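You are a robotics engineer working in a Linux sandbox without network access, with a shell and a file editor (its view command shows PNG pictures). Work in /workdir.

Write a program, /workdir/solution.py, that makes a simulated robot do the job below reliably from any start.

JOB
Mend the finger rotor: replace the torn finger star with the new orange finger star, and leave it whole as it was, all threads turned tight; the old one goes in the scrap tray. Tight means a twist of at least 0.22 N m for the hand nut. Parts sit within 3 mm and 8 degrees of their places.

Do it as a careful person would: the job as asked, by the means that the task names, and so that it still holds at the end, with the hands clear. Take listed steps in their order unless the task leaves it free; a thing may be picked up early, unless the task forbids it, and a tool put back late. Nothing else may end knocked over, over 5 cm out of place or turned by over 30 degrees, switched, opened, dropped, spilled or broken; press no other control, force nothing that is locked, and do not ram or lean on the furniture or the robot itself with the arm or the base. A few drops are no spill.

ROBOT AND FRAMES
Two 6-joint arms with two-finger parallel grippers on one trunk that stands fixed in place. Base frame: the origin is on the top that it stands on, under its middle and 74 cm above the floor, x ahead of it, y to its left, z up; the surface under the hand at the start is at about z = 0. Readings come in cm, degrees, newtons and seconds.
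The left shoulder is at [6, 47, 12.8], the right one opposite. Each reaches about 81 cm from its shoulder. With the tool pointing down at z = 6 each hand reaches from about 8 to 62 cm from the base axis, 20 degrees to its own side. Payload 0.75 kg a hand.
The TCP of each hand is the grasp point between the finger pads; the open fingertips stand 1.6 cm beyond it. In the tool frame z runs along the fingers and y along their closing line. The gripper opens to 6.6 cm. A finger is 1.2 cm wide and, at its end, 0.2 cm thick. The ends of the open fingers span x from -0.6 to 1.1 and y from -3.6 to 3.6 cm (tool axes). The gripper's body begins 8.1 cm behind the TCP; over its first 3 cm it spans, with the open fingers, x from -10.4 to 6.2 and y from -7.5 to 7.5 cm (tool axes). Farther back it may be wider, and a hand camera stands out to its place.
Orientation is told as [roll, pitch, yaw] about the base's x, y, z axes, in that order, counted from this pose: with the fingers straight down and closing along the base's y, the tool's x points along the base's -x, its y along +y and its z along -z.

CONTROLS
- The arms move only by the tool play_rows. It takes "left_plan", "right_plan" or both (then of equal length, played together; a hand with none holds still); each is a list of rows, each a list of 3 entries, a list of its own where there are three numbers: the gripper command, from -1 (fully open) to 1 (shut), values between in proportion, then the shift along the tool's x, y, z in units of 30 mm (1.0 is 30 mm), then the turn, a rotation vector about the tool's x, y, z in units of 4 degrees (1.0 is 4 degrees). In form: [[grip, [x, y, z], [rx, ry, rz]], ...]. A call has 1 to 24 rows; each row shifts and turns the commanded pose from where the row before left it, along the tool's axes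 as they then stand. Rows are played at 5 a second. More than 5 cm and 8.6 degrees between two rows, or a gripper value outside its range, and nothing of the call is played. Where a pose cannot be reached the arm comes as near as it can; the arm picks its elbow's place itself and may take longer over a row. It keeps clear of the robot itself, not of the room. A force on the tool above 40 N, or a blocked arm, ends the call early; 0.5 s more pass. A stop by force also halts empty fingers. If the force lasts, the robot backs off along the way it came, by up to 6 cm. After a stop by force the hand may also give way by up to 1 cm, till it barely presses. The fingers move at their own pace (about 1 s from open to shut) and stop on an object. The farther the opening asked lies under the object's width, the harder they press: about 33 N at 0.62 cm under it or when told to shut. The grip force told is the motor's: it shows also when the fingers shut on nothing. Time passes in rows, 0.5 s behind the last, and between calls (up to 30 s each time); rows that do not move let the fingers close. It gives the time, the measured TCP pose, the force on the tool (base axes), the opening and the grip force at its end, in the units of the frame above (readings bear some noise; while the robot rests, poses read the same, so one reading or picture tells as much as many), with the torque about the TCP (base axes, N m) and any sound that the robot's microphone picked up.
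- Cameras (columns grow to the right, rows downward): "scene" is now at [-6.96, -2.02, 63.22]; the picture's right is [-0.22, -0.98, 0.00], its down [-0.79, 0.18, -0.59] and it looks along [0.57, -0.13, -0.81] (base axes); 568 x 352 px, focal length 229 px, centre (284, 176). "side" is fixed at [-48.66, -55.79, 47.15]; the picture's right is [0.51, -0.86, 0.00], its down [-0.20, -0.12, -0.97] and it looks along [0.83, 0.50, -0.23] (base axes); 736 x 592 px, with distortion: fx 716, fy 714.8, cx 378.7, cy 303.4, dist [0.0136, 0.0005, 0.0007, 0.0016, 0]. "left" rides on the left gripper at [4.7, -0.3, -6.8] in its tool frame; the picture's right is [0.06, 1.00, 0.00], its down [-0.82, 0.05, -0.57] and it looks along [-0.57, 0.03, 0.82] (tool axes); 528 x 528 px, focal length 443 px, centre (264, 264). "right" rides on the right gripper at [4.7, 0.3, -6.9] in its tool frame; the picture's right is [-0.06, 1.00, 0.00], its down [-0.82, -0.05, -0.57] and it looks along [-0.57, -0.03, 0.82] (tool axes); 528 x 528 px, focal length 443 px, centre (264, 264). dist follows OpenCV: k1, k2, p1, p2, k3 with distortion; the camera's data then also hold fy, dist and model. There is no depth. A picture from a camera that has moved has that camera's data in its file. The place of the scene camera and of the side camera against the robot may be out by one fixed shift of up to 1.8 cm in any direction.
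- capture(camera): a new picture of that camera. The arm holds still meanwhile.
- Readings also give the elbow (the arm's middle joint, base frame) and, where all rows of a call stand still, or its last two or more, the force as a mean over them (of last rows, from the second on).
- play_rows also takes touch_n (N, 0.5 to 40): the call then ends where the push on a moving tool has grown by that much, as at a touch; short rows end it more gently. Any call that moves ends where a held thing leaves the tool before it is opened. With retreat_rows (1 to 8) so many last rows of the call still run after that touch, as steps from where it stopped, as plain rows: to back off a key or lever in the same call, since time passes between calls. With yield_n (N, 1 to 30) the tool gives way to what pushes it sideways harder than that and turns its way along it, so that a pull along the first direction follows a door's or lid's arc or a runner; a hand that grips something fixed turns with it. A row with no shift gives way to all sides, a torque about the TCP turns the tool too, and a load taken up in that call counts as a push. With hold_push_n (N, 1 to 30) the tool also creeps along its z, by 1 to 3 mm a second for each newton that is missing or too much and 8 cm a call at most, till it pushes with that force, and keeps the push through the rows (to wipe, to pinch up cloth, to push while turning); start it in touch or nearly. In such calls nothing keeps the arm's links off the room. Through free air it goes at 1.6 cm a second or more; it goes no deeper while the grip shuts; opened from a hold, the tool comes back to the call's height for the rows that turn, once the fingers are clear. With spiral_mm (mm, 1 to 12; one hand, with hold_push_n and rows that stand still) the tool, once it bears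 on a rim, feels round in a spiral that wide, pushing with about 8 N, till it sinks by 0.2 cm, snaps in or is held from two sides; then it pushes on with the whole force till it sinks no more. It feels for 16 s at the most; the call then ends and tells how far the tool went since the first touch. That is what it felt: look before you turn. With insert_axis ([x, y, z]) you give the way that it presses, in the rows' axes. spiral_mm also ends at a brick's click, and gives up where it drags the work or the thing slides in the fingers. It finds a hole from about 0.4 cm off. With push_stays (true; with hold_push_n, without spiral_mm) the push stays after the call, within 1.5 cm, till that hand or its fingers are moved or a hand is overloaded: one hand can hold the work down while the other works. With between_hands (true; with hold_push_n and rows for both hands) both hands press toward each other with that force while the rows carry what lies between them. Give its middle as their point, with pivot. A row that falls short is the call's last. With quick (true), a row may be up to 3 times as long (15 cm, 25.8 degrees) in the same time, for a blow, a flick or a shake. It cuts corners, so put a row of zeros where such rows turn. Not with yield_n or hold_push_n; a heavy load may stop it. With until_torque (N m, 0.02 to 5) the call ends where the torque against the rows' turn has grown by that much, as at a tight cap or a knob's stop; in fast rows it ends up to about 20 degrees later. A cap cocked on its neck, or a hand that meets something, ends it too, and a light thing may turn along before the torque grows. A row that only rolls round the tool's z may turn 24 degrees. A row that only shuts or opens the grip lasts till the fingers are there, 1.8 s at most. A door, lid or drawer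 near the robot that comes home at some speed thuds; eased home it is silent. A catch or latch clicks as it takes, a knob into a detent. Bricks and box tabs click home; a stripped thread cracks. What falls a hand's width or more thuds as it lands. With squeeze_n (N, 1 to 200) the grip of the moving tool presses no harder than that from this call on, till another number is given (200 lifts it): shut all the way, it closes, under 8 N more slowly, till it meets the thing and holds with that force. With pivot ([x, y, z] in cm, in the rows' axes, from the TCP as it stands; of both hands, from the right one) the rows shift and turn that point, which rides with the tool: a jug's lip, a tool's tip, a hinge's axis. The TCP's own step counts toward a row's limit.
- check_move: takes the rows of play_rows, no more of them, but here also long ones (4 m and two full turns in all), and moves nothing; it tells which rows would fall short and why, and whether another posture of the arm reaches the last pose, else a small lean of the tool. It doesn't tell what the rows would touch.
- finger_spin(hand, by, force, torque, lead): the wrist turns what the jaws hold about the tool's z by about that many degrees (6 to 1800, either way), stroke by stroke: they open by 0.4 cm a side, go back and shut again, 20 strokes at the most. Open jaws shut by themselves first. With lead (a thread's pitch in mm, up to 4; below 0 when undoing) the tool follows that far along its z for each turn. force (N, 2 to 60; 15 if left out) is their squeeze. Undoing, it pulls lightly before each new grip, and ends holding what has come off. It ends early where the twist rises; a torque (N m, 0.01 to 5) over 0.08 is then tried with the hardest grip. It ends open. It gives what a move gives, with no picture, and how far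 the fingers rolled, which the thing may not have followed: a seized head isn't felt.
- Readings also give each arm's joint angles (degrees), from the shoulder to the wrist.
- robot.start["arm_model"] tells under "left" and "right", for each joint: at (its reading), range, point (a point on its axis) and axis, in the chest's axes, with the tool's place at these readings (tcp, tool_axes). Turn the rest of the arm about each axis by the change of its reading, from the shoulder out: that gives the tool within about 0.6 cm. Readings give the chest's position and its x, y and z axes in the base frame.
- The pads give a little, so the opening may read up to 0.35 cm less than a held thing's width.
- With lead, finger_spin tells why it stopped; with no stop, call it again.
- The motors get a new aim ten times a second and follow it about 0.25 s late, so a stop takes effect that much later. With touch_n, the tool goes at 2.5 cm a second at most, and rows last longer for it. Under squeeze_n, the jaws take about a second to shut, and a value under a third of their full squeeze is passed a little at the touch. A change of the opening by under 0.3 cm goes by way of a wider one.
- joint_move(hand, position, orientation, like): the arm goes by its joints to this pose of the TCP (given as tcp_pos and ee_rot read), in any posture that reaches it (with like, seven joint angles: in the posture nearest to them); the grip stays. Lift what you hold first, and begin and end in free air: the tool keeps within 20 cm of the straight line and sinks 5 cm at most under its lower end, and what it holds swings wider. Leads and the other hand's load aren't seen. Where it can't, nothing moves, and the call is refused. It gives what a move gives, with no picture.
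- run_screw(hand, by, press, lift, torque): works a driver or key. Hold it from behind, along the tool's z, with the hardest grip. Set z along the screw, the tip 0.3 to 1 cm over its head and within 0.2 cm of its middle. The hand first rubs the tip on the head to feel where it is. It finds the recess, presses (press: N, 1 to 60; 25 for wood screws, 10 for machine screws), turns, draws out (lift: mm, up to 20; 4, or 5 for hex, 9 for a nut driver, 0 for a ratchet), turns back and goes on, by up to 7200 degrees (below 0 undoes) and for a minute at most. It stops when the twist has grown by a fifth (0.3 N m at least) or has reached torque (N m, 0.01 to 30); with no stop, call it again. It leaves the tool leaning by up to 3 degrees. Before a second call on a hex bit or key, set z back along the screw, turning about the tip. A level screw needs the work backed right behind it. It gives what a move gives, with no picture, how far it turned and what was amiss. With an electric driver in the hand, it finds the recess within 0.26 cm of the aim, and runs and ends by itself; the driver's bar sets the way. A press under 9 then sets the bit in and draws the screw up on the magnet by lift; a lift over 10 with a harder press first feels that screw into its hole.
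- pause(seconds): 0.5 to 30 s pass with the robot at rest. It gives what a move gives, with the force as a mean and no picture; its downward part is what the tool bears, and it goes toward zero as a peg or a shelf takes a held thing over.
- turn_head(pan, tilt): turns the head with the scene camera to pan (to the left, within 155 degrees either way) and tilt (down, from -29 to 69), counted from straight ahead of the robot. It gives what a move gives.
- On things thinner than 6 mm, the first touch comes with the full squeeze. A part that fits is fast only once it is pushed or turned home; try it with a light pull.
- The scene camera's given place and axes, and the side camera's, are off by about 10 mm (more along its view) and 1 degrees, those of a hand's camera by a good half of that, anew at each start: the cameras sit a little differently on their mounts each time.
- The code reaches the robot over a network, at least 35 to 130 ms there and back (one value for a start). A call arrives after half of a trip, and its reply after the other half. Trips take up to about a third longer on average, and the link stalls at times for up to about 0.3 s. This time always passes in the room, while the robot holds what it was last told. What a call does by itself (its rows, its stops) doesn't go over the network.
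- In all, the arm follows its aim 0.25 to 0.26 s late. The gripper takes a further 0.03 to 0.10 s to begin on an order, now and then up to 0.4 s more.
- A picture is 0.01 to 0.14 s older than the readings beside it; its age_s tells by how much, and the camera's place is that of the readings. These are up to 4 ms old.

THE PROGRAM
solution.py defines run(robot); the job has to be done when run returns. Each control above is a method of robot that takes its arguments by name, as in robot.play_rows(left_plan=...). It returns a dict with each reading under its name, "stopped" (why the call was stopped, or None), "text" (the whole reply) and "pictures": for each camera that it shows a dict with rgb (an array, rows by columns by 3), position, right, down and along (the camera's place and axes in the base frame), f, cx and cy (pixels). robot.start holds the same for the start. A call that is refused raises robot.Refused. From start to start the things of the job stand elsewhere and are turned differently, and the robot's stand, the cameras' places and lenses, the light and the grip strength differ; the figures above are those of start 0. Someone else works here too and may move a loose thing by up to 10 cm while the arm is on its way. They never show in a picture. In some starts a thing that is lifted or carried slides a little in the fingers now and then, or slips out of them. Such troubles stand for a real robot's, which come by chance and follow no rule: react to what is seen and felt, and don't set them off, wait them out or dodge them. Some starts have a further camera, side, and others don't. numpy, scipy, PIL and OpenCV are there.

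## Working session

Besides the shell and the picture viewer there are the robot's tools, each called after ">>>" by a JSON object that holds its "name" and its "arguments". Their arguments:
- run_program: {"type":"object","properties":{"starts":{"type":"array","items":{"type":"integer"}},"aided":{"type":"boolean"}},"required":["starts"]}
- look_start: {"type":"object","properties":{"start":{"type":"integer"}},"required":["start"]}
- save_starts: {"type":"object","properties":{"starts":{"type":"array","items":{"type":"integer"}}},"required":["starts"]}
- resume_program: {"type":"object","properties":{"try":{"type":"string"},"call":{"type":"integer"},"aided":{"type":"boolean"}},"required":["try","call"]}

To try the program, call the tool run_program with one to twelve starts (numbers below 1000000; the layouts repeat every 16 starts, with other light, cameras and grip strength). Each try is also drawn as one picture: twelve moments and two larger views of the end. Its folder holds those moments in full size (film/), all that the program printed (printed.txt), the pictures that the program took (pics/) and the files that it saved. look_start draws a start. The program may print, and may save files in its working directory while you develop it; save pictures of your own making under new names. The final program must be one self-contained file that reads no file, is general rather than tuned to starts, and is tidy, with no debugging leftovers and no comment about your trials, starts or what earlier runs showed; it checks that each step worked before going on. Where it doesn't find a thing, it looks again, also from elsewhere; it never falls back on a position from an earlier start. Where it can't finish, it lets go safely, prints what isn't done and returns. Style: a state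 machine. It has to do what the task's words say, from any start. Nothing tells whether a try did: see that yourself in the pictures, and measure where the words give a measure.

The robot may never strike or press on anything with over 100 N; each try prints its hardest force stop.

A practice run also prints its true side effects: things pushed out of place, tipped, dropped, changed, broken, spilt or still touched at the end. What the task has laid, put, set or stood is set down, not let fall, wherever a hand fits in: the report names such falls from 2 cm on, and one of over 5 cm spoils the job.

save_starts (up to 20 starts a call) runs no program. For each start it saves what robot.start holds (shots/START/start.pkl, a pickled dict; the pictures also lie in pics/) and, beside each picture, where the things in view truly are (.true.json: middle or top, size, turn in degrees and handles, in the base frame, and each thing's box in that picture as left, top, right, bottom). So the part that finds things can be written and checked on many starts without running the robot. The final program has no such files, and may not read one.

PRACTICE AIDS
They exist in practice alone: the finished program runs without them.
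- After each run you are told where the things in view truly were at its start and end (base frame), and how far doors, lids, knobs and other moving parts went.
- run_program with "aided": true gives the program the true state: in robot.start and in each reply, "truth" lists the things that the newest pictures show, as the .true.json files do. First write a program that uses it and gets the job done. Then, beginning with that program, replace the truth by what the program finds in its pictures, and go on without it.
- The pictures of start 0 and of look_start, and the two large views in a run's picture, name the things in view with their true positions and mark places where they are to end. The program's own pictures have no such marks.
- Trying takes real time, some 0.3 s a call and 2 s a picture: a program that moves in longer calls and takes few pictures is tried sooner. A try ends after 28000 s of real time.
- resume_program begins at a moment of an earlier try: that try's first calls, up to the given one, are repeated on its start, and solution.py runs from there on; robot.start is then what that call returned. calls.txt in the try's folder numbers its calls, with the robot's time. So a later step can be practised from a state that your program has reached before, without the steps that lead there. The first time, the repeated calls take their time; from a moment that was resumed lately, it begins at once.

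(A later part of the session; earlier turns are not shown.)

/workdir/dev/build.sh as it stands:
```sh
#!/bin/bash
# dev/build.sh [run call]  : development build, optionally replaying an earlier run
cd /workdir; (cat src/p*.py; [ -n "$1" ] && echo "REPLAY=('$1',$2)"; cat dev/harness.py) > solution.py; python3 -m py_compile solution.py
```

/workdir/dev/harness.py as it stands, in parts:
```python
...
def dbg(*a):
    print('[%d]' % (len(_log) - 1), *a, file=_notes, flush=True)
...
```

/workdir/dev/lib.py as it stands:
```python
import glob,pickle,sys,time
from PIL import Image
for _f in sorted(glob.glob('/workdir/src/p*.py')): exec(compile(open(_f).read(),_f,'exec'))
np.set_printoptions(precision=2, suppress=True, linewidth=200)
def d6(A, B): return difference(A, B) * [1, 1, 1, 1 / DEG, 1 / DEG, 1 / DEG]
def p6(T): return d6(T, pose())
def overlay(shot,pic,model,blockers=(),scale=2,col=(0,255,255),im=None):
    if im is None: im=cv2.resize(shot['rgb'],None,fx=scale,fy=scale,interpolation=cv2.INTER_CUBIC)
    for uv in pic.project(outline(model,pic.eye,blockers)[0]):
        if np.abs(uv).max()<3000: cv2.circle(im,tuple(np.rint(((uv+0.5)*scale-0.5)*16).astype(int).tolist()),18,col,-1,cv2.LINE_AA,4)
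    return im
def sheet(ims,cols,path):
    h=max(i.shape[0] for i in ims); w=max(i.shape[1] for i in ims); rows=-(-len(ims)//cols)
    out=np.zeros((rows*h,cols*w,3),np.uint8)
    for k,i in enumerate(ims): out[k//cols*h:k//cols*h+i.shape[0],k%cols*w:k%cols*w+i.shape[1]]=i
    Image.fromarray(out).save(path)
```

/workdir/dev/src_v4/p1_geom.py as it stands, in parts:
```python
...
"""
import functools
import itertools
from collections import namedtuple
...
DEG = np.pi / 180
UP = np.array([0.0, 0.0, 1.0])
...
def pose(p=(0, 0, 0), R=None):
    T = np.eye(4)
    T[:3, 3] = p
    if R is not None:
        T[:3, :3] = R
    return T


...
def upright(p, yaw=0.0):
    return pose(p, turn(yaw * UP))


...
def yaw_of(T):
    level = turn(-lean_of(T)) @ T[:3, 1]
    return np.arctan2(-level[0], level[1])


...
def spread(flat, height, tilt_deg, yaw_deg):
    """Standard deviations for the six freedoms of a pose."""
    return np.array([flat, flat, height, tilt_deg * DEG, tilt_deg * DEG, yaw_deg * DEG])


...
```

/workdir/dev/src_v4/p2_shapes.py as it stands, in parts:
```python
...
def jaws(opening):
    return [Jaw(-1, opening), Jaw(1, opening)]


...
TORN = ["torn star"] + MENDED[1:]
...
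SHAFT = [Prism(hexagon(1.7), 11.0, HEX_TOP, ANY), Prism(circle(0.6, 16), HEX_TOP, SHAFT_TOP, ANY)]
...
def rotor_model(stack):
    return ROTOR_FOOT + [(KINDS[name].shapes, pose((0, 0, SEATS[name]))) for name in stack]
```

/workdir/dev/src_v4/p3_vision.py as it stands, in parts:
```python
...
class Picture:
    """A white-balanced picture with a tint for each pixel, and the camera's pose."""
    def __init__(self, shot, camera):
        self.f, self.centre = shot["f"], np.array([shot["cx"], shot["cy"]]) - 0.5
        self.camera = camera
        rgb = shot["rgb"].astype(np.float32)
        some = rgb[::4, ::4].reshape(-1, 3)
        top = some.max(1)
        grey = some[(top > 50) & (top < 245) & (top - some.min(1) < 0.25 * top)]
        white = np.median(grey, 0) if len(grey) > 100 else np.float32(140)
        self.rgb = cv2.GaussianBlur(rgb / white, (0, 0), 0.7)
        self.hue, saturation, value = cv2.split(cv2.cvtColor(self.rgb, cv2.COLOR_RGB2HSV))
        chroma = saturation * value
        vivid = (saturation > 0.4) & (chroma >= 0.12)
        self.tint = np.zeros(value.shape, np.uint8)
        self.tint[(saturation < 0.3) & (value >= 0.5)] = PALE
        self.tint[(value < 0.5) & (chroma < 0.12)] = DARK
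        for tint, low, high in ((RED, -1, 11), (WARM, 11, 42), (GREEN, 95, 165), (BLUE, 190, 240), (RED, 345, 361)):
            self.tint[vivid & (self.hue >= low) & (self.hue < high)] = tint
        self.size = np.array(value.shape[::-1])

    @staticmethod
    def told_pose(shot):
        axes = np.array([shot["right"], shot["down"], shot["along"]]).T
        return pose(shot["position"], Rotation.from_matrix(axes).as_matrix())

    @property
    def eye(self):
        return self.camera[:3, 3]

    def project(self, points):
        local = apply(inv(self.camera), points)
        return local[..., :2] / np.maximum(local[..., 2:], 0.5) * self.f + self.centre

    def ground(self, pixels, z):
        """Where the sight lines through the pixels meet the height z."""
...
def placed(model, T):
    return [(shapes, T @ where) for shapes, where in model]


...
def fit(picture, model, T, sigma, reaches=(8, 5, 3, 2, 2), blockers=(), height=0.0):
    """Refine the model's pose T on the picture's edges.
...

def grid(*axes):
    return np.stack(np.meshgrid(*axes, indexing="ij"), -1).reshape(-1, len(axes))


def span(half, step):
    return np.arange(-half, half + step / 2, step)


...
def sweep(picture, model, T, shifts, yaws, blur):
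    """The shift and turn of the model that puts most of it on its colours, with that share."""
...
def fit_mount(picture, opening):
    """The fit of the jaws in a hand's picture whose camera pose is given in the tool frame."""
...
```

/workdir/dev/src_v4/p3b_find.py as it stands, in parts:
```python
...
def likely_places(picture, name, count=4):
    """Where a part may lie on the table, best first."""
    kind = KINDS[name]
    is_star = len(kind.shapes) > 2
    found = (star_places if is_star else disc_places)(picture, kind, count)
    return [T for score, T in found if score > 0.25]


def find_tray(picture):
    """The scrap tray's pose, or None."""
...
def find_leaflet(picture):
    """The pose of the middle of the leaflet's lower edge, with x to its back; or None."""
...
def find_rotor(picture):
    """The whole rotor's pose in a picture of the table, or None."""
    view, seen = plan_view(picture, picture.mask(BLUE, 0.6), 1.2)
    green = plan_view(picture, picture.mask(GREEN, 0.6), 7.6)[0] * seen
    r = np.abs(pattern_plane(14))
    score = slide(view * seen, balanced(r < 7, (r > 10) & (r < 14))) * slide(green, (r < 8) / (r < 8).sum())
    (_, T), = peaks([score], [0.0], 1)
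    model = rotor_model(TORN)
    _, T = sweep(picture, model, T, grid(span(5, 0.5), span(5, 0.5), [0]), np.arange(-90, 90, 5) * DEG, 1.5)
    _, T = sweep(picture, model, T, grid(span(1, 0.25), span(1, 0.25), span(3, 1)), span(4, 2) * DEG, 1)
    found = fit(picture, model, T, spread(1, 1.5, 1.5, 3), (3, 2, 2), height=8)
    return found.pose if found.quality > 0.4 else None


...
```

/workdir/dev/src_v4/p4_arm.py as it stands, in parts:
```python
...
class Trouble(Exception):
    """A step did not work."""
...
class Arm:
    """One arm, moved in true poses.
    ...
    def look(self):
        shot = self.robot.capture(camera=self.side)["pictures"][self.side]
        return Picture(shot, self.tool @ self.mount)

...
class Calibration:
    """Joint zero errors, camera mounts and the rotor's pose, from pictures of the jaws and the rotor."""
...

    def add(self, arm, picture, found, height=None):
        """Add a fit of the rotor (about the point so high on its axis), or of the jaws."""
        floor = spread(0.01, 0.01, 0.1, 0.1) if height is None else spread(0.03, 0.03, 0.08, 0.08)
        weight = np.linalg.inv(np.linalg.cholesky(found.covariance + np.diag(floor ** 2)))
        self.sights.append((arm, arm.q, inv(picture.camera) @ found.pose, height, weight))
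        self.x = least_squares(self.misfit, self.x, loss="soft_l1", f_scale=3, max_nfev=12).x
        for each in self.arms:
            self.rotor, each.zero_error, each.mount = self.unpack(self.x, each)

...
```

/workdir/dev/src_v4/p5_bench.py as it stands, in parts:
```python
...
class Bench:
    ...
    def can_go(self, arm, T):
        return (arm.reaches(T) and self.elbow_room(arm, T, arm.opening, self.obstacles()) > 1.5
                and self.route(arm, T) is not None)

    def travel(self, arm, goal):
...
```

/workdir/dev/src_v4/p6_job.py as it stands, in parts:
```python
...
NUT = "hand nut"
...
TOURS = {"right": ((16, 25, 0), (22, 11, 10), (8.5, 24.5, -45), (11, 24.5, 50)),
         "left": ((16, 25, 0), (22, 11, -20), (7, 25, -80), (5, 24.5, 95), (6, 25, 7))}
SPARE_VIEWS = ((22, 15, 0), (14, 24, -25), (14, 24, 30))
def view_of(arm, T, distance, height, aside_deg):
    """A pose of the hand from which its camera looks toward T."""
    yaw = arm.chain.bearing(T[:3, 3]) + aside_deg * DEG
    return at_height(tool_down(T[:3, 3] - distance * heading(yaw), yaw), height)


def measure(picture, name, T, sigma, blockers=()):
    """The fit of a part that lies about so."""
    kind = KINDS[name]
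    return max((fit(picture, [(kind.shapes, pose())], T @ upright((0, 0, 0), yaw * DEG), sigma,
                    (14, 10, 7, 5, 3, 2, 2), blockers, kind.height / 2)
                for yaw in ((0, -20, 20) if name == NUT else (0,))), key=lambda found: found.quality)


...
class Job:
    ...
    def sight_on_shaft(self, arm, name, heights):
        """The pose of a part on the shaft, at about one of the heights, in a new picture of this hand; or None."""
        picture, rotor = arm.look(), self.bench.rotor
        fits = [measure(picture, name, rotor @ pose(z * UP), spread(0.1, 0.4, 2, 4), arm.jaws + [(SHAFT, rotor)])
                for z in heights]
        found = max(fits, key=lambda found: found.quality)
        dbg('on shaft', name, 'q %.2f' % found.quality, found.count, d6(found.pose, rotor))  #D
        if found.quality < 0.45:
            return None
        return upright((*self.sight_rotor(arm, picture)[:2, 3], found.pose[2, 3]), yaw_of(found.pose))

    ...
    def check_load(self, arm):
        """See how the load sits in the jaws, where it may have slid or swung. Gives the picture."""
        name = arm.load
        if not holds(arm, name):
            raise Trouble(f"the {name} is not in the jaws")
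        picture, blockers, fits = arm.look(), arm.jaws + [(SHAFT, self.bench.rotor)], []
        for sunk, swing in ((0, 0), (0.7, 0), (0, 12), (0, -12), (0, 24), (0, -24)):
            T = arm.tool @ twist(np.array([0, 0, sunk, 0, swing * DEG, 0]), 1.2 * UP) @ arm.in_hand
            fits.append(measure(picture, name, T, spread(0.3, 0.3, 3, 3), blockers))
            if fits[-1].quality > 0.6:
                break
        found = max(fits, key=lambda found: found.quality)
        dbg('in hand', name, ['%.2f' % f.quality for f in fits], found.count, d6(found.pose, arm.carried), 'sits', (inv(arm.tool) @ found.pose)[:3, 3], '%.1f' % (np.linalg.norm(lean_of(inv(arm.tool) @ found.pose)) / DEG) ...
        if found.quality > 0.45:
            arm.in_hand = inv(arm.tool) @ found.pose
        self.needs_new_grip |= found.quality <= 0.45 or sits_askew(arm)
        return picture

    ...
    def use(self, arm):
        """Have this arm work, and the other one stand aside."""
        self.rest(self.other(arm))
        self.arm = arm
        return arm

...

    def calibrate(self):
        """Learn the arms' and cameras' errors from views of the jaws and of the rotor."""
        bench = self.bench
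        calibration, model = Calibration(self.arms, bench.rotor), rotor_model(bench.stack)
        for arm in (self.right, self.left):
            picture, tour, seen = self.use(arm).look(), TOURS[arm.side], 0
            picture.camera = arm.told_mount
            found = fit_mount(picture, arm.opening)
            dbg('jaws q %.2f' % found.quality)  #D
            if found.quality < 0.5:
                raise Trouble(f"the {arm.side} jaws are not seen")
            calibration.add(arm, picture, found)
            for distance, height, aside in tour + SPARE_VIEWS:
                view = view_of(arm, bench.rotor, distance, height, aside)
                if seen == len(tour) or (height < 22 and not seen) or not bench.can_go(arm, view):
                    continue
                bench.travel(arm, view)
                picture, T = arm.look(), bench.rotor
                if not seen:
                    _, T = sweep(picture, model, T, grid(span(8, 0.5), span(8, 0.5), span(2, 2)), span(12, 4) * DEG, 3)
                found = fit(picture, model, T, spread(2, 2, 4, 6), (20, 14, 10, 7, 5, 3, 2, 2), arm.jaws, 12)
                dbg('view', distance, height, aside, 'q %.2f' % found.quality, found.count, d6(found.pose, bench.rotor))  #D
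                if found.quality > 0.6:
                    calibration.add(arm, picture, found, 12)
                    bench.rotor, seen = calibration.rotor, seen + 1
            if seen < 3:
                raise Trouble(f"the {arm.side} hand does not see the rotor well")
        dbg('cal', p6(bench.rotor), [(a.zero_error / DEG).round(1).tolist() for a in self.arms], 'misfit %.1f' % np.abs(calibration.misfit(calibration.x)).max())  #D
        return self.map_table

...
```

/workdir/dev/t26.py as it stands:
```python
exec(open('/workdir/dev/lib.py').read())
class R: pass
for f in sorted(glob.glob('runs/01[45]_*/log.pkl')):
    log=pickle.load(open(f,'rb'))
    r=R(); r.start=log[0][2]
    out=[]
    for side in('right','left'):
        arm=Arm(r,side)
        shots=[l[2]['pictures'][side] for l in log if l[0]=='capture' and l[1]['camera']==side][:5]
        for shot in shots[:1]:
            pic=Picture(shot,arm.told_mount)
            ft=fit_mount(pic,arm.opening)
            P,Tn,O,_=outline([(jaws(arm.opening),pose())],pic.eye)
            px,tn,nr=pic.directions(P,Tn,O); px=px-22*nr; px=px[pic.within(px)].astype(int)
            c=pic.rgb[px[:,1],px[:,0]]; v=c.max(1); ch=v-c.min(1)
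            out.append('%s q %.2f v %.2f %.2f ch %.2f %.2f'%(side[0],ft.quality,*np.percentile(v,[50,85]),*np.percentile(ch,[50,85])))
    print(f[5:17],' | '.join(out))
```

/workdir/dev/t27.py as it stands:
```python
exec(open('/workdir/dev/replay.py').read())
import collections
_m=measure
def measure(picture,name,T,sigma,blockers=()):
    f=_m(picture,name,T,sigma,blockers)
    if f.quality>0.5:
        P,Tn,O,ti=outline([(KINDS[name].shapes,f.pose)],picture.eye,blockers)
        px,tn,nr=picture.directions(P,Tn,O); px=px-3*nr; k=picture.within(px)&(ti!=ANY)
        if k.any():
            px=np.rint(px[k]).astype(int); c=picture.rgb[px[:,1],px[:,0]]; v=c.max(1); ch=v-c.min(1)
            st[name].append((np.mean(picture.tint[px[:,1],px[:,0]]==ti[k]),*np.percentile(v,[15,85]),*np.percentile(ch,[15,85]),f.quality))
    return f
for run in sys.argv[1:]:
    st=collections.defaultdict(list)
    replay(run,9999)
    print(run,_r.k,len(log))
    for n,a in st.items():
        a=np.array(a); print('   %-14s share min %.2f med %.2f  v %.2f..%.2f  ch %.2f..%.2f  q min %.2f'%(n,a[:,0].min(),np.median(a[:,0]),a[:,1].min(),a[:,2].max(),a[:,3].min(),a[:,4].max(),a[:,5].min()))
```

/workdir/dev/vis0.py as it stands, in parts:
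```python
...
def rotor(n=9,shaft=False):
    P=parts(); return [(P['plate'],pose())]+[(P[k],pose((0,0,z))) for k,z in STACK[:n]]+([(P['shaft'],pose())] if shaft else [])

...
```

```bash
cd /workdir; python3 - <<'E'
import re
p='src/p3_vision.py'; s=open(p).read()
s=s.replace("(chroma >= 0.12)","(chroma >= 0.22)").replace("(chroma < 0.12)","(chroma < 0.22)")
open(p,'w').write(s)
p='src/p6_job.py'; s=open(p).read()
s=s.replace("""            if found.quality < 0.5:
                raise Trouble(f"the {arm.side} jaws""","""            if found.quality < 0.65:
                raise Trouble(f"the {arm.side} jaws""")
open(p,'w').write(s)
E
python3 dev/t26.py | cut -c1-24,49-62; (python3 dev/t27.py 015_start17 015_start25 > v/a.txt 2>&1 &  python3 dev/t27.py 015_start20 015_start16 > v/b.txt 2>&1; wait); cat v/a.txt v/b.txt; ls shots | wc -l; head -30 dev/t25.py
```

```text
014_start12/ r q 1.00 v  l q 0.90 v 0.
014_start13/ r q 0.96 v 
014_start14/ r q 0.90 v  l q 0.98 v 0.
014_start15/ r q 1.00 v  l q 0.98 v 0.
014_start17/ r q 0.98 v  l q 0.98 v 0.
014_start18/ r q 1.00 v  l q 0.98 v 0.
014_start19/ r q 0.98 v  l q 0.99 v 0.
014_start21/ r q 1.00 v  l q 1.00 v 0.
015_start13/ r q 0.96 v  l q 0.99 v 0.
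015_start16/ r q 0.97 v  l q 0.97 v 0.
015_start17/ r q 0.98 v  l q 0.96 v 0.
015_start20/ r q 1.00 v  l q 0.94 v 0.
015_start22/ r q 0.90 v  l q 0.98 v 0.
015_start23/ r q 0.98 v  l q 0.94 v 0.
015_start24/ r q 0.99 v  l q 0.94 v 0.
015_start25/ r q 1.00 v  l q 0.98 v 0.
differs at 177 play_rows capture
015_start17 176 420
   hand nut       share min 0.82 med 1.00  v 0.03..0.53  ch 0.01..0.08  q min 0.63
   green star     share min 0.99 med 1.00  v 0.58..1.08  ch 0.47..0.81  q min 0.84
   spacer         share min 1.00 med 1.00  v 0.60..1.54  ch 0.08..0.13  q min 0.85
   torn star      share min 0.75 med 0.81  v 0.60..1.12  ch 0.01..0.82  q min 0.67
   new star       share min 1.00 med 1.00  v 1.15..1.70  ch 1.10..1.47  q min 0.96
differs at 202 play_rows capture
015_start25 201 388
   hand nut       share min 0.82 med 1.00  v 0.02..0.54  ch 0.01..0.07  q min 0.70
   green star     share min 1.00 med 1.00  v 0.57..1.07  ch 0.49..0.78  q min 0.86
   spacer         share min 0.97 med 1.00  v 0.58..1.60  ch 0.02..0.15  q min 0.81
   torn star      share min 0.70 med 0.79  v 0.45..1.45  ch 0.01..1.25  q min 0.64
   new star       share min 1.00 med 1.00  v 0.83..1.72  ch 0.82..1.54  q min 0.88
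differs at 13 play_rows capture
015_start20 12 409
The rotor is mended, its nut is tight and the torn star lies in the scrap tray.
015_start16 421 422
   hand nut       share min 0.71 med 1.00  v 0.03..0.57  ch 0.01..0.04  q min 0.54
   green star     share min 0.99 med 1.00  v 0.59..1.17  ch 0.47..0.81  q min 0.84
   spacer         share min 0.95 med 1.00  v 0.92..1.62  ch 0.07..0.19  q min 0.73
   torn star      share min 0.70 med 0.77  v 0.48..1.43  ch 0.01..1.11  q min 0.68
   new star       share min 0.99 med 1.00  v 0.72..1.77  ch 0.70..1.56  q min 0.86
16
src=open('/workdir/dev/lib.py').read().replace('/workdir/src/','/workdir/dev/src_v2/')
exec(open('/workdir/dev/replay.py').read().replace("open('/workdir/dev/lib.py').read()","src"))
ims=[]
for call in (91,94):
    job=replay('013_start7',call); arm=job.left; shot=log[call][2]['pictures']['left']; picture=Picture(shot,arm.tool@arm.mount)
    blockers=arm.jaws+[(SHAFT,job.bench.rotor)]; fits=[]
    for sunk, swing in ((0, 0), (0.7, 0), (0, 12), (0, -12), (0, 24), (0, -24)):
        T = arm.tool @ twist(np.array([0, 0, sunk, 0, swing * DEG, 0]), 1.2 * UP) @ arm.in_hand
        f=measure(picture, NUT, T, spread(0.3, 0.3, 3, 3), blockers); fits.append(f)
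        print(call,sunk,swing,'%.2f'%f.quality,f.count,d6(inv(arm.tool)@f.pose,arm.in_hand),'tilt %.1f'%(tilt_of(f.pose)/DEG))
    f=max(fits,key=lambda f:f.quality)
    im=overlay(shot,picture,[(KINDS[NUT].shapes,arm.carried)],blockers,1.5,(255,0,0)); ims.append(overlay(shot,picture,[(KINDS[NUT].shapes,f.pose)],blockers,1.5,(0,255,255),im))
sheet(ims,2,'v/b.png')
```

>>> {"name": "save_starts", "arguments": {"starts": [200,201,202,203,204,205,206,207,208,209,210,211,212,213,214,215,216,217,218,219]}}

```text
shots/200: start.pkl, pics/000_scene.true.json, pics/000_right.true.json, pics/000_left.true.json, pics/000_side.true.json
shots/201: start.pkl, pics/000_scene.true.json, pics/000_right.true.json, pics/000_left.true.json, pics/000_side.true.json
shots/202: start.pkl, pics/000_scene.true.json, pics/000_right.true.json, pics/000_left.true.json, pics/000_side.true.json
shots/203: start.pkl, pics/000_scene.true.json, pics/000_right.true.json, pics/000_left.true.json, pics/000_side.true.json
shots/204: start.pkl, pics/000_scene.true.json, pics/000_right.true.json, pics/000_left.true.json, pics/000_side.true.json
shots/205: start.pkl, pics/000_scene.true.json, pics/000_right.true.json, pics/000_left.true.json, pics/000_side.true.json
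shots/206: start.pkl, pics/000_scene.true.json, pics/000_right.true.json, pics/000_left.true.json, pics/000_side.true.json
shots/207: start.pkl, pics/000_scene.true.json, pics/000_right.true.json, pics/000_left.true.json, pics/000_side.true.json
shots/208: start.pkl, pics/000_scene.true.json, pics/000_right.true.json, pics/000_left.true.json, pics/000_side.true.json
shots/209: start.pkl, pics/000_scene.true.json, pics/000_right.true.json, pics/000_left.true.json, pics/000_side.true.json
shots/210: start.pkl, pics/000_scene.true.json, pics/000_right.true.json, pics/000_left.true.json, pics/000_side.true.json
shots/211: start.pkl, pics/000_scene.true.json, pics/000_right.true.json, pics/000_left.true.json, pics/000_side.true.json
shots/212: start.pkl, pics/000_scene.true.json, pics/000_right.true.json, pics/000_left.true.json, pics/000_side.true.json
shots/213: start.pkl, pics/000_scene.true.json, pics/000_right.true.json, pics/000_left.true.json, pics/000_side.true.json
shots/214: start.pkl, pics/000_scene.true.json, pics/000_right.true.json, pics/000_left.true.json, pics/000_side.true.json
shots/215: start.pkl, pics/000_scene.true.json, pics/000_right.true.json, pics/000_left.true.json, pics/000_side.true.json
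shots/216: start.pkl, pics/000_scene.true.json, pics/000_right.true.json, pics/000_left.true.json, pics/000_side.true.json
shots/217: start.pkl, pics/000_scene.true.json, pics/000_right.true.json, pics/000_left.true.json, pics/000_side.true.json
shots/218: start.pkl, pics/000_scene.true.json, pics/000_right.true.json, pics/000_left.true.json, pics/000_side.true.json
shots/219: start.pkl, pics/000_scene.true.json, pics/000_right.true.json, pics/000_left.true.json, pics/000_side.true.json
```

>>> {"name": "save_starts", "arguments": {"starts": [220,221,222,223,224,225,226,227,228,229,230,231,232,233,234,235,236,237,238,239]}}

```text
shots/220: start.pkl, pics/000_scene.true.json, pics/000_right.true.json, pics/000_left.true.json, pics/000_side.true.json
shots/221: start.pkl, pics/000_scene.true.json, pics/000_right.true.json, pics/000_left.true.json, pics/000_side.true.json
shots/222: start.pkl, pics/000_scene.true.json, pics/000_right.true.json, pics/000_left.true.json, pics/000_side.true.json
shots/223: start.pkl, pics/000_scene.true.json, pics/000_right.true.json, pics/000_left.true.json, pics/000_side.true.json
shots/224: start.pkl, pics/000_scene.true.json, pics/000_right.true.json, pics/000_left.true.json, pics/000_side.true.json
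shots/225: start.pkl, pics/000_scene.true.json, pics/000_right.true.json, pics/000_left.true.json, pics/000_side.true.json
shots/226: start.pkl, pics/000_scene.true.json, pics/000_right.true.json, pics/000_left.true.json, pics/000_side.true.json
shots/227: start.pkl, pics/000_scene.true.json, pics/000_right.true.json, pics/000_left.true.json, pics/000_side.true.json
shots/228: start.pkl, pics/000_scene.true.json, pics/000_right.true.json, pics/000_left.true.json, pics/000_side.true.json
shots/229: start.pkl, pics/000_scene.true.json, pics/000_right.true.json, pics/000_left.true.json, pics/000_side.true.json
shots/230: start.pkl, pics/000_scene.true.json, pics/000_right.true.json, pics/000_left.true.json, pics/000_side.true.json
shots/231: start.pkl, pics/000_scene.true.json, pics/000_right.true.json, pics/000_left.true.json, pics/000_side.true.json
shots/232: start.pkl, pics/000_scene.true.json, pics/000_right.true.json, pics/000_left.true.json, pics/000_side.true.json
shots/233: start.pkl, pics/000_scene.true.json, pics/000_right.true.json, pics/000_left.true.json, pics/000_side.true.json
shots/234: start.pkl, pics/000_scene.true.json, pics/000_right.true.json, pics/000_left.true.json, pics/000_side.true.json
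shots/235: start.pkl, pics/000_scene.true.json, pics/000_right.true.json, pics/000_left.true.json, pics/000_side.true.json
shots/236: start.pkl, pics/000_scene.true.json, pics/000_right.true.json, pics/000_left.true.json, pics/000_side.true.json
shots/237: start.pkl, pics/000_scene.true.json, pics/000_right.true.json, pics/000_left.true.json, pics/000_side.true.json
shots/238: start.pkl, pics/000_scene.true.json, pics/000_right.true.json, pics/000_left.true.json, pics/000_side.true.json
shots/239: start.pkl, pics/000_scene.true.json, pics/000_right.true.json, pics/000_left.true.json, pics/000_side.true.json
```

```bash
cd /workdir; cat > dev/t28.py <<'E'
exec(open('/workdir/dev/lib.py').read())
import json
class R: pass
for s in map(int,sys.argv[1:]):
    r=R(); r.start=d=pickle.load(open(f'shots/{s}/start.pkl','rb'))
    T=json.load(open(f'shots/{s}/pics/000_scene.true.json')); T=T if isinstance(T,list) else T.get('things',T)
    c=lambda t: np.array(t.get('centre') or t.get('middle') or t.get('top'))
    torn=[c(t) for t in T if t['name']=='hand nut'][0]; new=[c(t) for t in T if t['name']=='orange finger star' and c(t)[2]<2]; tray=[c(t) for t in T if t['name']=='scrap tray']
    pic=Picture(d['pictures']['scene'],Picture.told_pose(d['pictures']['scene']))
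    ro,ty,lf,st=find_rotor(pic),find_tray(pic),find_leaflet(pic),likely_places(pic,'new star')
    e=lambda A,b: 'None' if A is None else '%4.1f'%np.hypot(*(A[:2,3]-b[:2]))
    qs=[]
    for side in('right','left'):
        arm=Arm(r,side); qs.append(fit_mount(Picture(d['pictures'][side],arm.told_mount),arm.opening).quality)
    print(s,'rotor',e(ro,torn),'yaw %3.0f'%(yaw_of(ro)/DEG) if ro is not None else '','tray',e(ty,tray[0]),'star',e(st[0] if st else None,new[0]) if new else '-','leaf',lf is not None,'jaws %.2f %.2f'%tuple(qs),'head',d.get('head pan, tilt'),flush=True)
E
(python3 dev/t28.py $(seq 200 219) > v/a.txt 2>&1 &  python3 dev/t28.py $(seq 220 239) > v/b.txt 2>&1; wait); cat v/a.txt v/b.txt
```

```text
200 rotor  1.4 yaw   1 tray  1.1 star  1.2 leaf True jaws 0.98 0.93 head [-22.2, 51.9]
201 rotor  1.9 yaw  -0 tray  2.5 star  1.6 leaf True jaws 0.98 0.93 head [-32.3, 67.4]
202 rotor  2.5 yaw  -1 tray  5.3 star  4.4 leaf True jaws 0.99 1.00 head [-23.0, 61.5]
203 rotor  2.6 yaw  -1 tray  2.9 star  2.5 leaf True jaws 0.99 1.00 head [-29.0, 51.7]
204 rotor  1.4 yaw   0 tray  1.7 star  1.5 leaf True jaws 0.98 1.00 head [-28.0, 62.4]
205 rotor  0.8 yaw  -0 tray  2.3 star  0.9 leaf True jaws 0.97 0.99 head [-28.0, 53.8]
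206 rotor  1.9 yaw   1 tray  3.5 star  2.6 leaf True jaws 0.96 1.00 head [-28.2, 67.4]
207 rotor  1.4 yaw   0 tray  2.2 star  1.3 leaf True jaws 0.97 0.97 head [-18.8, 61.7]
208 rotor  0.6 yaw   1 tray  2.7 star  1.7 leaf True jaws 1.00 0.99 head [-14.9, 68.3]
209 rotor  1.5 yaw  -0 tray  1.8 star  1.4 leaf True jaws 1.00 1.00 head [-3.2, 66.8]
210 rotor  1.9 yaw   0 tray  2.8 star  2.4 leaf True jaws 1.00 0.96 head [-23.1, 55.8]
211 rotor  0.4 yaw   0 tray  1.7 star  0.9 leaf True jaws 0.98 0.99 head [-27.8, 65.7]
212 rotor  0.4 yaw   0 tray  2.2 star  1.1 leaf True jaws 0.98 1.00 head [-20.5, 59.0]
213 rotor  0.4 yaw   0 tray  1.3 star  0.5 leaf True jaws 0.99 0.99 head [-3.1, 53.1]
214 rotor  1.0 yaw  -0 tray  1.3 star  0.7 leaf True jaws 0.99 0.99 head [-0.9, 68.7]
215 rotor  1.1 yaw  -1 tray  0.5 star  0.8 leaf True jaws 0.95 0.93 head [-23.2, 56.3]
216 rotor  1.0 yaw  -0 tray  0.8 star  0.8 leaf True jaws 0.82 1.00 head [-17.5, 51.9]
217 rotor  1.5 yaw -61 tray  1.2 star  0.9 leaf True jaws 0.93 0.95 head [-19.0, 66.0]
218 rotor  1.7 yaw  -0 tray  2.3 star  2.3 leaf True jaws 0.96 0.64 head [-12.1, 57.9]
219 rotor  1.7 yaw  -1 tray  2.1 star  1.6 leaf True jaws 1.00 0.92 head [-17.3, 55.3]
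220 rotor  1.1 yaw  -0 tray  1.0 star  1.0 leaf True jaws 0.95 0.99 head [-34.0, 60.5]
221 rotor  1.6 yaw  -1 tray  2.0 star  1.6 leaf True jaws 0.93 0.99 head [-22.5, 55.0]
222 rotor  2.4 yaw  -1 tray  3.5 star  2.7 leaf True jaws 0.98 0.96 head [-17.8, 67.9]
223 rotor  0.8 yaw   0 tray  2.7 star  1.6 leaf True jaws 0.98 0.90 head [-27.0, 62.7]
224 rotor  1.7 yaw  -1 tray  0.8 star  1.6 leaf True jaws 0.98 0.94 head [-12.8, 59.5]
225 rotor  0.4 yaw   1 tray  2.1 star  1.1 leaf True jaws 1.00 0.93 head [-32.4, 56.5]
226 rotor  1.7 yaw   0 tray  6.1 star  3.5 leaf True jaws 0.96 0.93 head [-6.7, 62.7]
227 rotor  0.2 yaw  -0 tray  0.5 star  0.4 leaf True jaws 0.82 0.97 head [-17.7, 59.3]
228 rotor  0.4 yaw   1 tray  2.2 star  0.5 leaf True jaws 0.97 1.00 head [-31.7, 63.8]
229 rotor  0.7 yaw  -0 tray  1.0 star  0.3 leaf True jaws 0.99 0.97 head [-5.1, 57.0]
230 rotor  1.1 yaw  -0 tray  1.5 star  0.8 leaf True jaws 1.00 0.93 head [-9.1, 48.9]
231 rotor  1.4 yaw   0 tray  1.5 star  1.0 leaf True jaws 0.99 0.98 head [-30.5, 65.5]
232 rotor  0.6 yaw   0 tray  1.0 star  0.6 leaf True jaws 1.00 0.96 head [0.0, 57.6]
233 rotor  0.8 yaw  -1 tray  1.0 star  0.9 leaf True jaws 1.00 0.96 head [-14.4, 60.9]
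234 rotor  0.7 yaw  -0 tray  0.8 star  1.0 leaf True jaws 0.95 0.98 head [-6.8, 60.6]
235 rotor  0.4 yaw   0 tray  0.8 star  1.0 leaf True jaws 1.00 1.00 head [-32.5, 60.6]
236 rotor  2.4 yaw   0 tray  3.1 star  3.7 leaf True jaws 0.97 0.97 head [-25.3, 56.6]
237 rotor  0.7 yaw  -0 tray  1.5 star  0.9 leaf True jaws 0.87 0.96 head [-12.1, 51.6]
238 rotor  1.2 yaw   1 tray  0.8 star  0.9 leaf True jaws 0.93 1.00 head [-18.9, 57.9]
239 rotor  1.6 yaw  -0 tray  2.4 star  1.9 leaf True jaws 0.91 0.86 head [-19.5, 55.1]
```

```bash
cd /workdir; cat > dev/t29.py <<'E'
exec(open('/workdir/dev/lib.py').read())
class R: pass
ims=[]
d=pickle.load(open('shots/217/start.pkl','rb')); shot=d['pictures']['scene']; pic=Picture(shot,Picture.told_pose(shot)); T=find_rotor(pic)
for k in(-60,0,60):
    f=fit(pic,rotor_model(TORN),T@upright((0,0,0),k*DEG),spread(1,1.5,1.5,3),(3,2,2),height=8); print(k,f.quality,f.count,p6(f.pose))
u,v=pic.project(T[:3,3]+(0,0,8)).astype(int)
im=overlay(shot,pic,placed(rotor_model(TORN),T),scale=4); ims.append(im[max(0,4*v-264):4*v+264,4*u-264:4*u+264])
for s,side in((218,'left'),(216,'right'),(227,'right')):
    r=R(); r.start=d=pickle.load(open(f'shots/{s}/start.pkl','rb')); arm=Arm(r,side); shot=d['pictures'][side]; pic=Picture(shot,arm.told_mount)
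    f=fit_mount(pic,arm.opening); print(f.quality,p6(f.pose)); ims.append(overlay(shot,pic,[(jaws(arm.opening),f.pose)],scale=1))
sheet(ims,2,'v/j.png')
E
python3 dev/t29.py
```

```text
-60 0.465311004784689 389 [  24.72    6.     -1.57    0.13    1.08 -120.36]
0 0.4647550776583035 389 [ 24.71   6.01  -1.57   0.56   0.78 -60.29]
60 0.5145518044237486 442 [24.77  5.97 -1.48  0.77 -0.03 -0.44]
0.6396396396396397 [ 0.52  0.39  0.21 -0.15 -0.88  0.13]
0.8245614035087719 [ 0.5  -0.2   0.12 -0.66 -0.15  0.23]
0.8220338983050848 [-0.05 -0.4   0.61  0.32  0.47  0.23]
```

View /workdir/v/j.png

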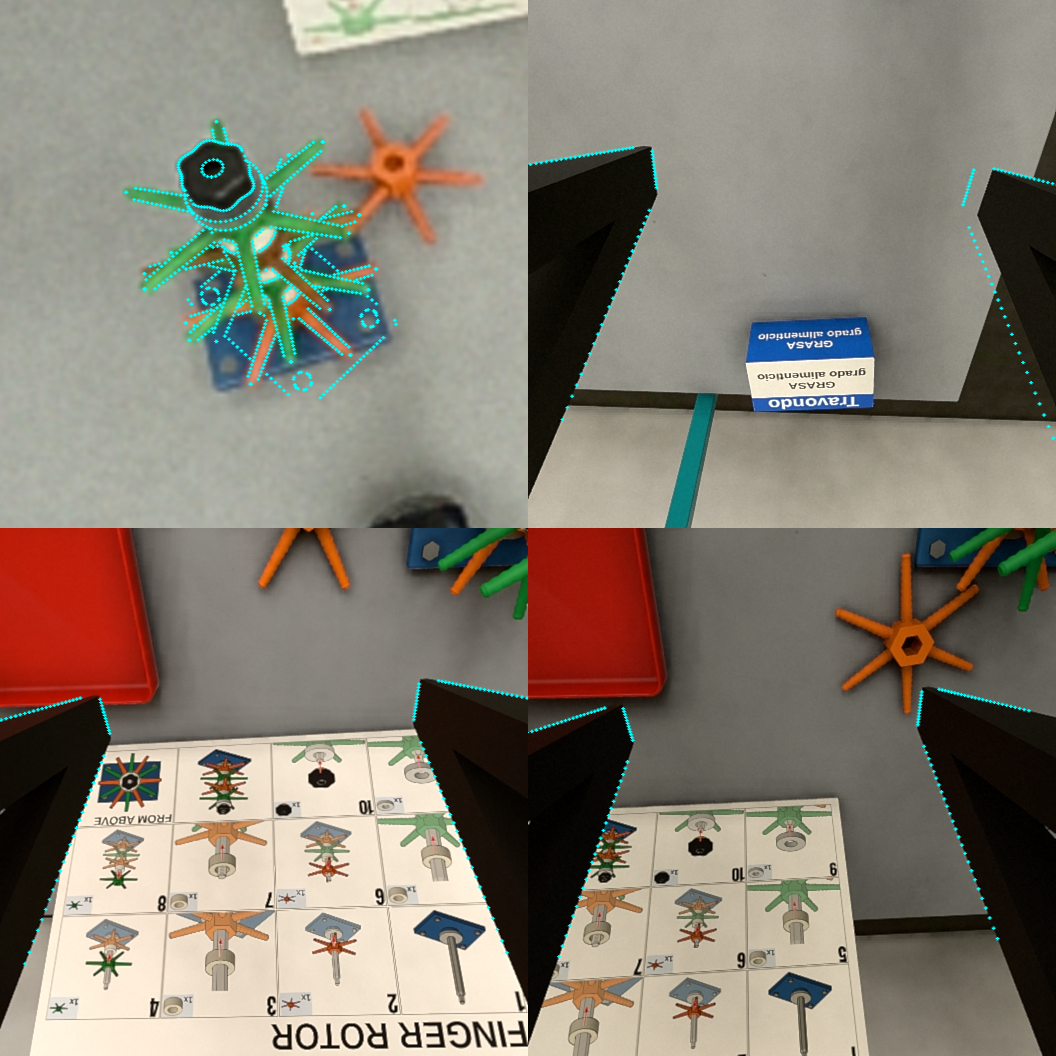

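```bash
cd /workdir; python3 - <<'E'
p='src/p3b_find.py'; s=open(p).read()
old=s[s.index("    found = fit(picture, model, T, spread(1, 1.5, 1.5, 3), (3, 2, 2), height=8)"):s.index("    return found.pose if found.quality > 0.4")]
s=s.replace(old,"""    found = best_fit(fit(picture, model, T @ upright((0, 0, 0), yaw * DEG), spread(1, 1.5, 1.5, 3), (3, 2, 2), height=8)
                     for yaw in (0, -60, 60))
""")
open(p,'w').write(s)
p='src/p3_vision.py'; s=open(p).read()
s=s.replace('''def grid(*axes):''','''def best_fit(fits):
    return max(fits, key=lambda found: found.quality)


def grid(*axes):''')
s=s.replace('''    @property
    def eye(self):''','''    def taken_from(self, camera):
        """The same picture, with the camera's pose told in another frame."""
        picture = copy.copy(self)
        picture.camera = camera
        return picture

    @property
    def eye(self):''')
open(p,'w').write(s)
p='src/p1_geom.py'; s=open(p).read()
s=s.replace("import functools\n","import copy\nimport functools\n")
open(p,'w').write(s)
p='src/p6_job.py'; s=open(p).read()
s=s.replace('''    return max((fit(picture, [(kind.shapes, pose())], T @ upright((0, 0, 0), yaw * DEG), sigma,
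                    (14, 10, 7, 5, 3, 2, 2), blockers, kind.height / 2)
                for yaw in ((0, -20, 20) if name == NUT else (0,))), key=lambda found: found.quality)
''','''    return best_fit(fit(picture, [(kind.shapes, pose())], T @ upright((0, 0, 0), yaw * DEG), sigma,
                        (14, 10, 7, 5, 3, 2, 2), blockers, kind.height / 2)
                    for yaw in ((0, -20, 20) if name == NUT else (0,)))
''')
s=s.replace('''        fits = [measure(picture, name, rotor @ pose(z * UP), spread(0.1, 0.4, 2, 4), arm.jaws + [(SHAFT, rotor)])
                for z in heights]
        found = max(fits, key=lambda found: found.quality)
''','''        blockers = arm.jaws + [(SHAFT, rotor)]
        found = best_fit(measure(picture, name, rotor @ pose(z * UP), spread(0.1, 0.4, 2, 4), blockers) for z in heights)
''')
s=s.replace('''        found = max(fits, key=lambda found: found.quality)
        dbg('in hand\'''','''        found = best_fit(fits)
        dbg('in hand\'''')
old=s[s.index("    def calibrate(self):"):s.index("        dbg('cal', p6")]
new='''    def calibrate(self):
        """Learn the arms' and cameras' errors from views of the jaws and of the rotor."""
        bench = self.bench
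        calibration = Calibration(self.arms, bench.rotor)
        for arm in (self.right, self.left):
            tour, views_seen, jaws_seen = TOURS[arm.side], 0, False
            for distance, height, aside in tour + SPARE_VIEWS:
                view = view_of(arm, bench.rotor, distance, height, aside)
                if views_seen == len(tour) or (height < 22 and not views_seen) or not bench.can_go(arm, view):
                    continue
                bench.travel(self.use(arm), view)
                picture = arm.look()
                jaws_seen = jaws_seen or calibration.add_jaws(arm, picture)
                views_seen += calibration.add_rotor(arm, picture, is_first=not views_seen)
                bench.rotor = calibration.rotor
            if views_seen < 3 or not jaws_seen:
                raise Trouble(f"the {arm.side} hand does not see its jaws and the rotor well")
'''
s=s.replace(old,new)
open(p,'w').write(s)
p='src/p4_arm.py'; s=open(p).read()
s=s.replace('''    def add(self, arm, picture, found, height=None):''','''    def add_jaws(self, arm, picture):
        """Gives whether the picture shows the arm's jaws well enough to learn from."""
        picture = picture.taken_from(arm.told_mount)
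        found = fit_mount(picture, arm.opening)
        dbg('jaws q %.2f' % found.quality)  #D
        if found.quality > 0.8:
            self.add(arm, picture, found)
        return found.quality > 0.8

    def add_rotor(self, arm, picture, is_first):
        """Gives whether the picture shows the rotor well enough to learn from. An arm's first view may be far off."""
        model, T = rotor_model(TORN), self.rotor
        if is_first:
            _, T = sweep(picture, model, T, grid(span(8, 0.5), span(8, 0.5), span(2, 2)), span(12, 4) * DEG, 3)
        found = fit(picture, model, T, spread(2, 2, 4, 6), (20, 14, 10, 7, 5, 3, 2, 2), arm.jaws, 12)
        dbg('view q %.2f' % found.quality, found.count, d6(found.pose, self.rotor))  #D
        if found.quality > 0.6:
            self.add(arm, picture, found, 12)
        return found.quality > 0.6

    def add(self, arm, picture, found, height=None):''')
open(p,'w').write(s)
E
cat > dev/t26.py <<'E'
exec(open('/workdir/dev/lib.py').read())
class R: pass
for f in sorted(glob.glob('runs/01[45]_*/log.pkl')):
    log=pickle.load(open(f,'rb'))
    r=R(); r.start=log[0][2]
    out=[]
    for side in('right','left'):
        arm=Arm(r,side)
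        shots=[l[2]['pictures'][side] for l in log if l[0]=='capture' and l[1]['camera']==side][:5]
        fs=[fit_mount(Picture(shot,arm.told_mount),arm.opening) for shot in shots]
        if fs: out.append(' '.join('%.2f/%.2f'%(x.quality,np.linalg.norm(x.pose[:3,3]-fs[0].pose[:3,3])) for x in fs))
    print(f[5:17],' | '.join(out))
E
python3 dev/t26.py; python3 dev/t28.py 217 218
```

```text
014_start12/ 1.00/0.00 0.97/0.01 1.00/0.01 1.00/0.01 1.00/0.01 | 0.90/0.00 1.00/0.07 1.00/0.08 1.00/0.08 0.96/0.08
014_start13/ 0.96/0.00 0.97/0.00 1.00/0.00 1.00/0.00
014_start14/ 0.90/0.00 0.99/0.00 1.00/0.00 1.00/0.00 0.99/0.00 | 0.98/0.00 1.00/0.00 1.00/0.00 0.98/0.00 1.00/0.00
014_start15/ 1.00/0.00 0.97/0.01 1.00/0.00 1.00/0.00 1.00/0.01 | 0.98/0.00 1.00/0.00 1.00/0.00 1.00/0.01 1.00/0.00
014_start17/ 0.98/0.00 0.97/0.01 1.00/0.00 0.99/0.00 1.00/0.00 | 0.98/0.00 1.00/0.00 1.00/0.00 0.95/0.01 1.00/0.00
014_start18/ 1.00/0.00 0.98/0.00 1.00/0.00 1.00/0.00 1.00/0.00 | 0.98/0.00 0.98/0.00 1.00/0.00 1.00/0.00 1.00/0.00
014_start19/ 0.98/0.00 0.93/0.01 1.00/0.00 0.99/0.00 1.00/0.00 | 0.99/0.00 0.99/0.00 1.00/0.00 0.99/0.01 1.00/0.00
014_start21/ 1.00/0.00 1.00/0.01 0.95/0.01 1.00/0.00 1.00/0.00 | 1.00/0.00 1.00/0.00 1.00/0.00 0.98/0.00 1.00/0.00
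015_start13/ 0.96/0.00 0.97/0.00 1.00/0.00 1.00/0.00 1.00/0.00 | 0.99/0.00 1.00/0.00 1.00/0.00 0.99/0.00 1.00/0.00
015_start16/ 0.97/0.00 0.99/0.00 1.00/0.00 1.00/0.00 1.00/0.00 | 0.97/0.00 1.00/0.00 1.00/0.00 0.99/0.01 1.00/0.00
015_start17/ 0.98/0.00 0.97/0.01 1.00/0.00 1.00/0.00 1.00/0.00 | 0.96/0.00 1.00/0.00 1.00/0.00 0.96/0.00 1.00/0.00
015_start20/ 1.00/0.00 0.95/0.01 1.00/0.00 1.00/0.00 1.00/0.00 | 0.94/0.00 1.00/0.00 1.00/0.00 1.00/0.00 1.00/0.00
015_start22/ 0.90/0.00 0.98/0.00 1.00/0.00 1.00/0.00 1.00/0.00 | 0.98/0.00 1.00/0.00 1.00/0.00 1.00/0.00 0.99/0.00
015_start23/ 0.98/0.00 0.95/0.00 1.00/0.00 0.99/0.00 1.00/0.00 | 0.94/0.00 0.98/0.00 1.00/0.00 0.98/0.00 0.99/0.00
015_start24/ 0.99/0.00 1.00/0.00 1.00/0.00 1.00/0.00 1.00/0.00 | 0.94/0.00 1.00/0.00 1.00/0.00 0.96/0.00 1.00/0.00
015_start25/ 1.00/0.00 0.91/0.00 0.99/0.00 1.00/0.00 1.00/0.00 | 0.98/0.00 1.00/0.00 1.00/0.00 1.00/0.01 1.00/0.00
217 rotor  1.6 yaw  -1 tray  1.2 star  0.9 leaf True jaws 0.93 0.95 head [-19.0, 66.0]
218 rotor  1.7 yaw  -0 tray  2.3 star  2.3 leaf True jaws 0.96 0.64 head [-12.1, 57.9]
```

```bash
cd /workdir; dev/build.sh; rm -rf dev/src_v4; cp -r src dev/src_v4; awk 'length>120 && !/#D$/ {print FILENAME": "FNR": "length}' src/p*.py
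```

```text
src/p6_job.py: 128: 121
src/p6_job.py: 208: 121
src/p6_job.py: 256: 124
```

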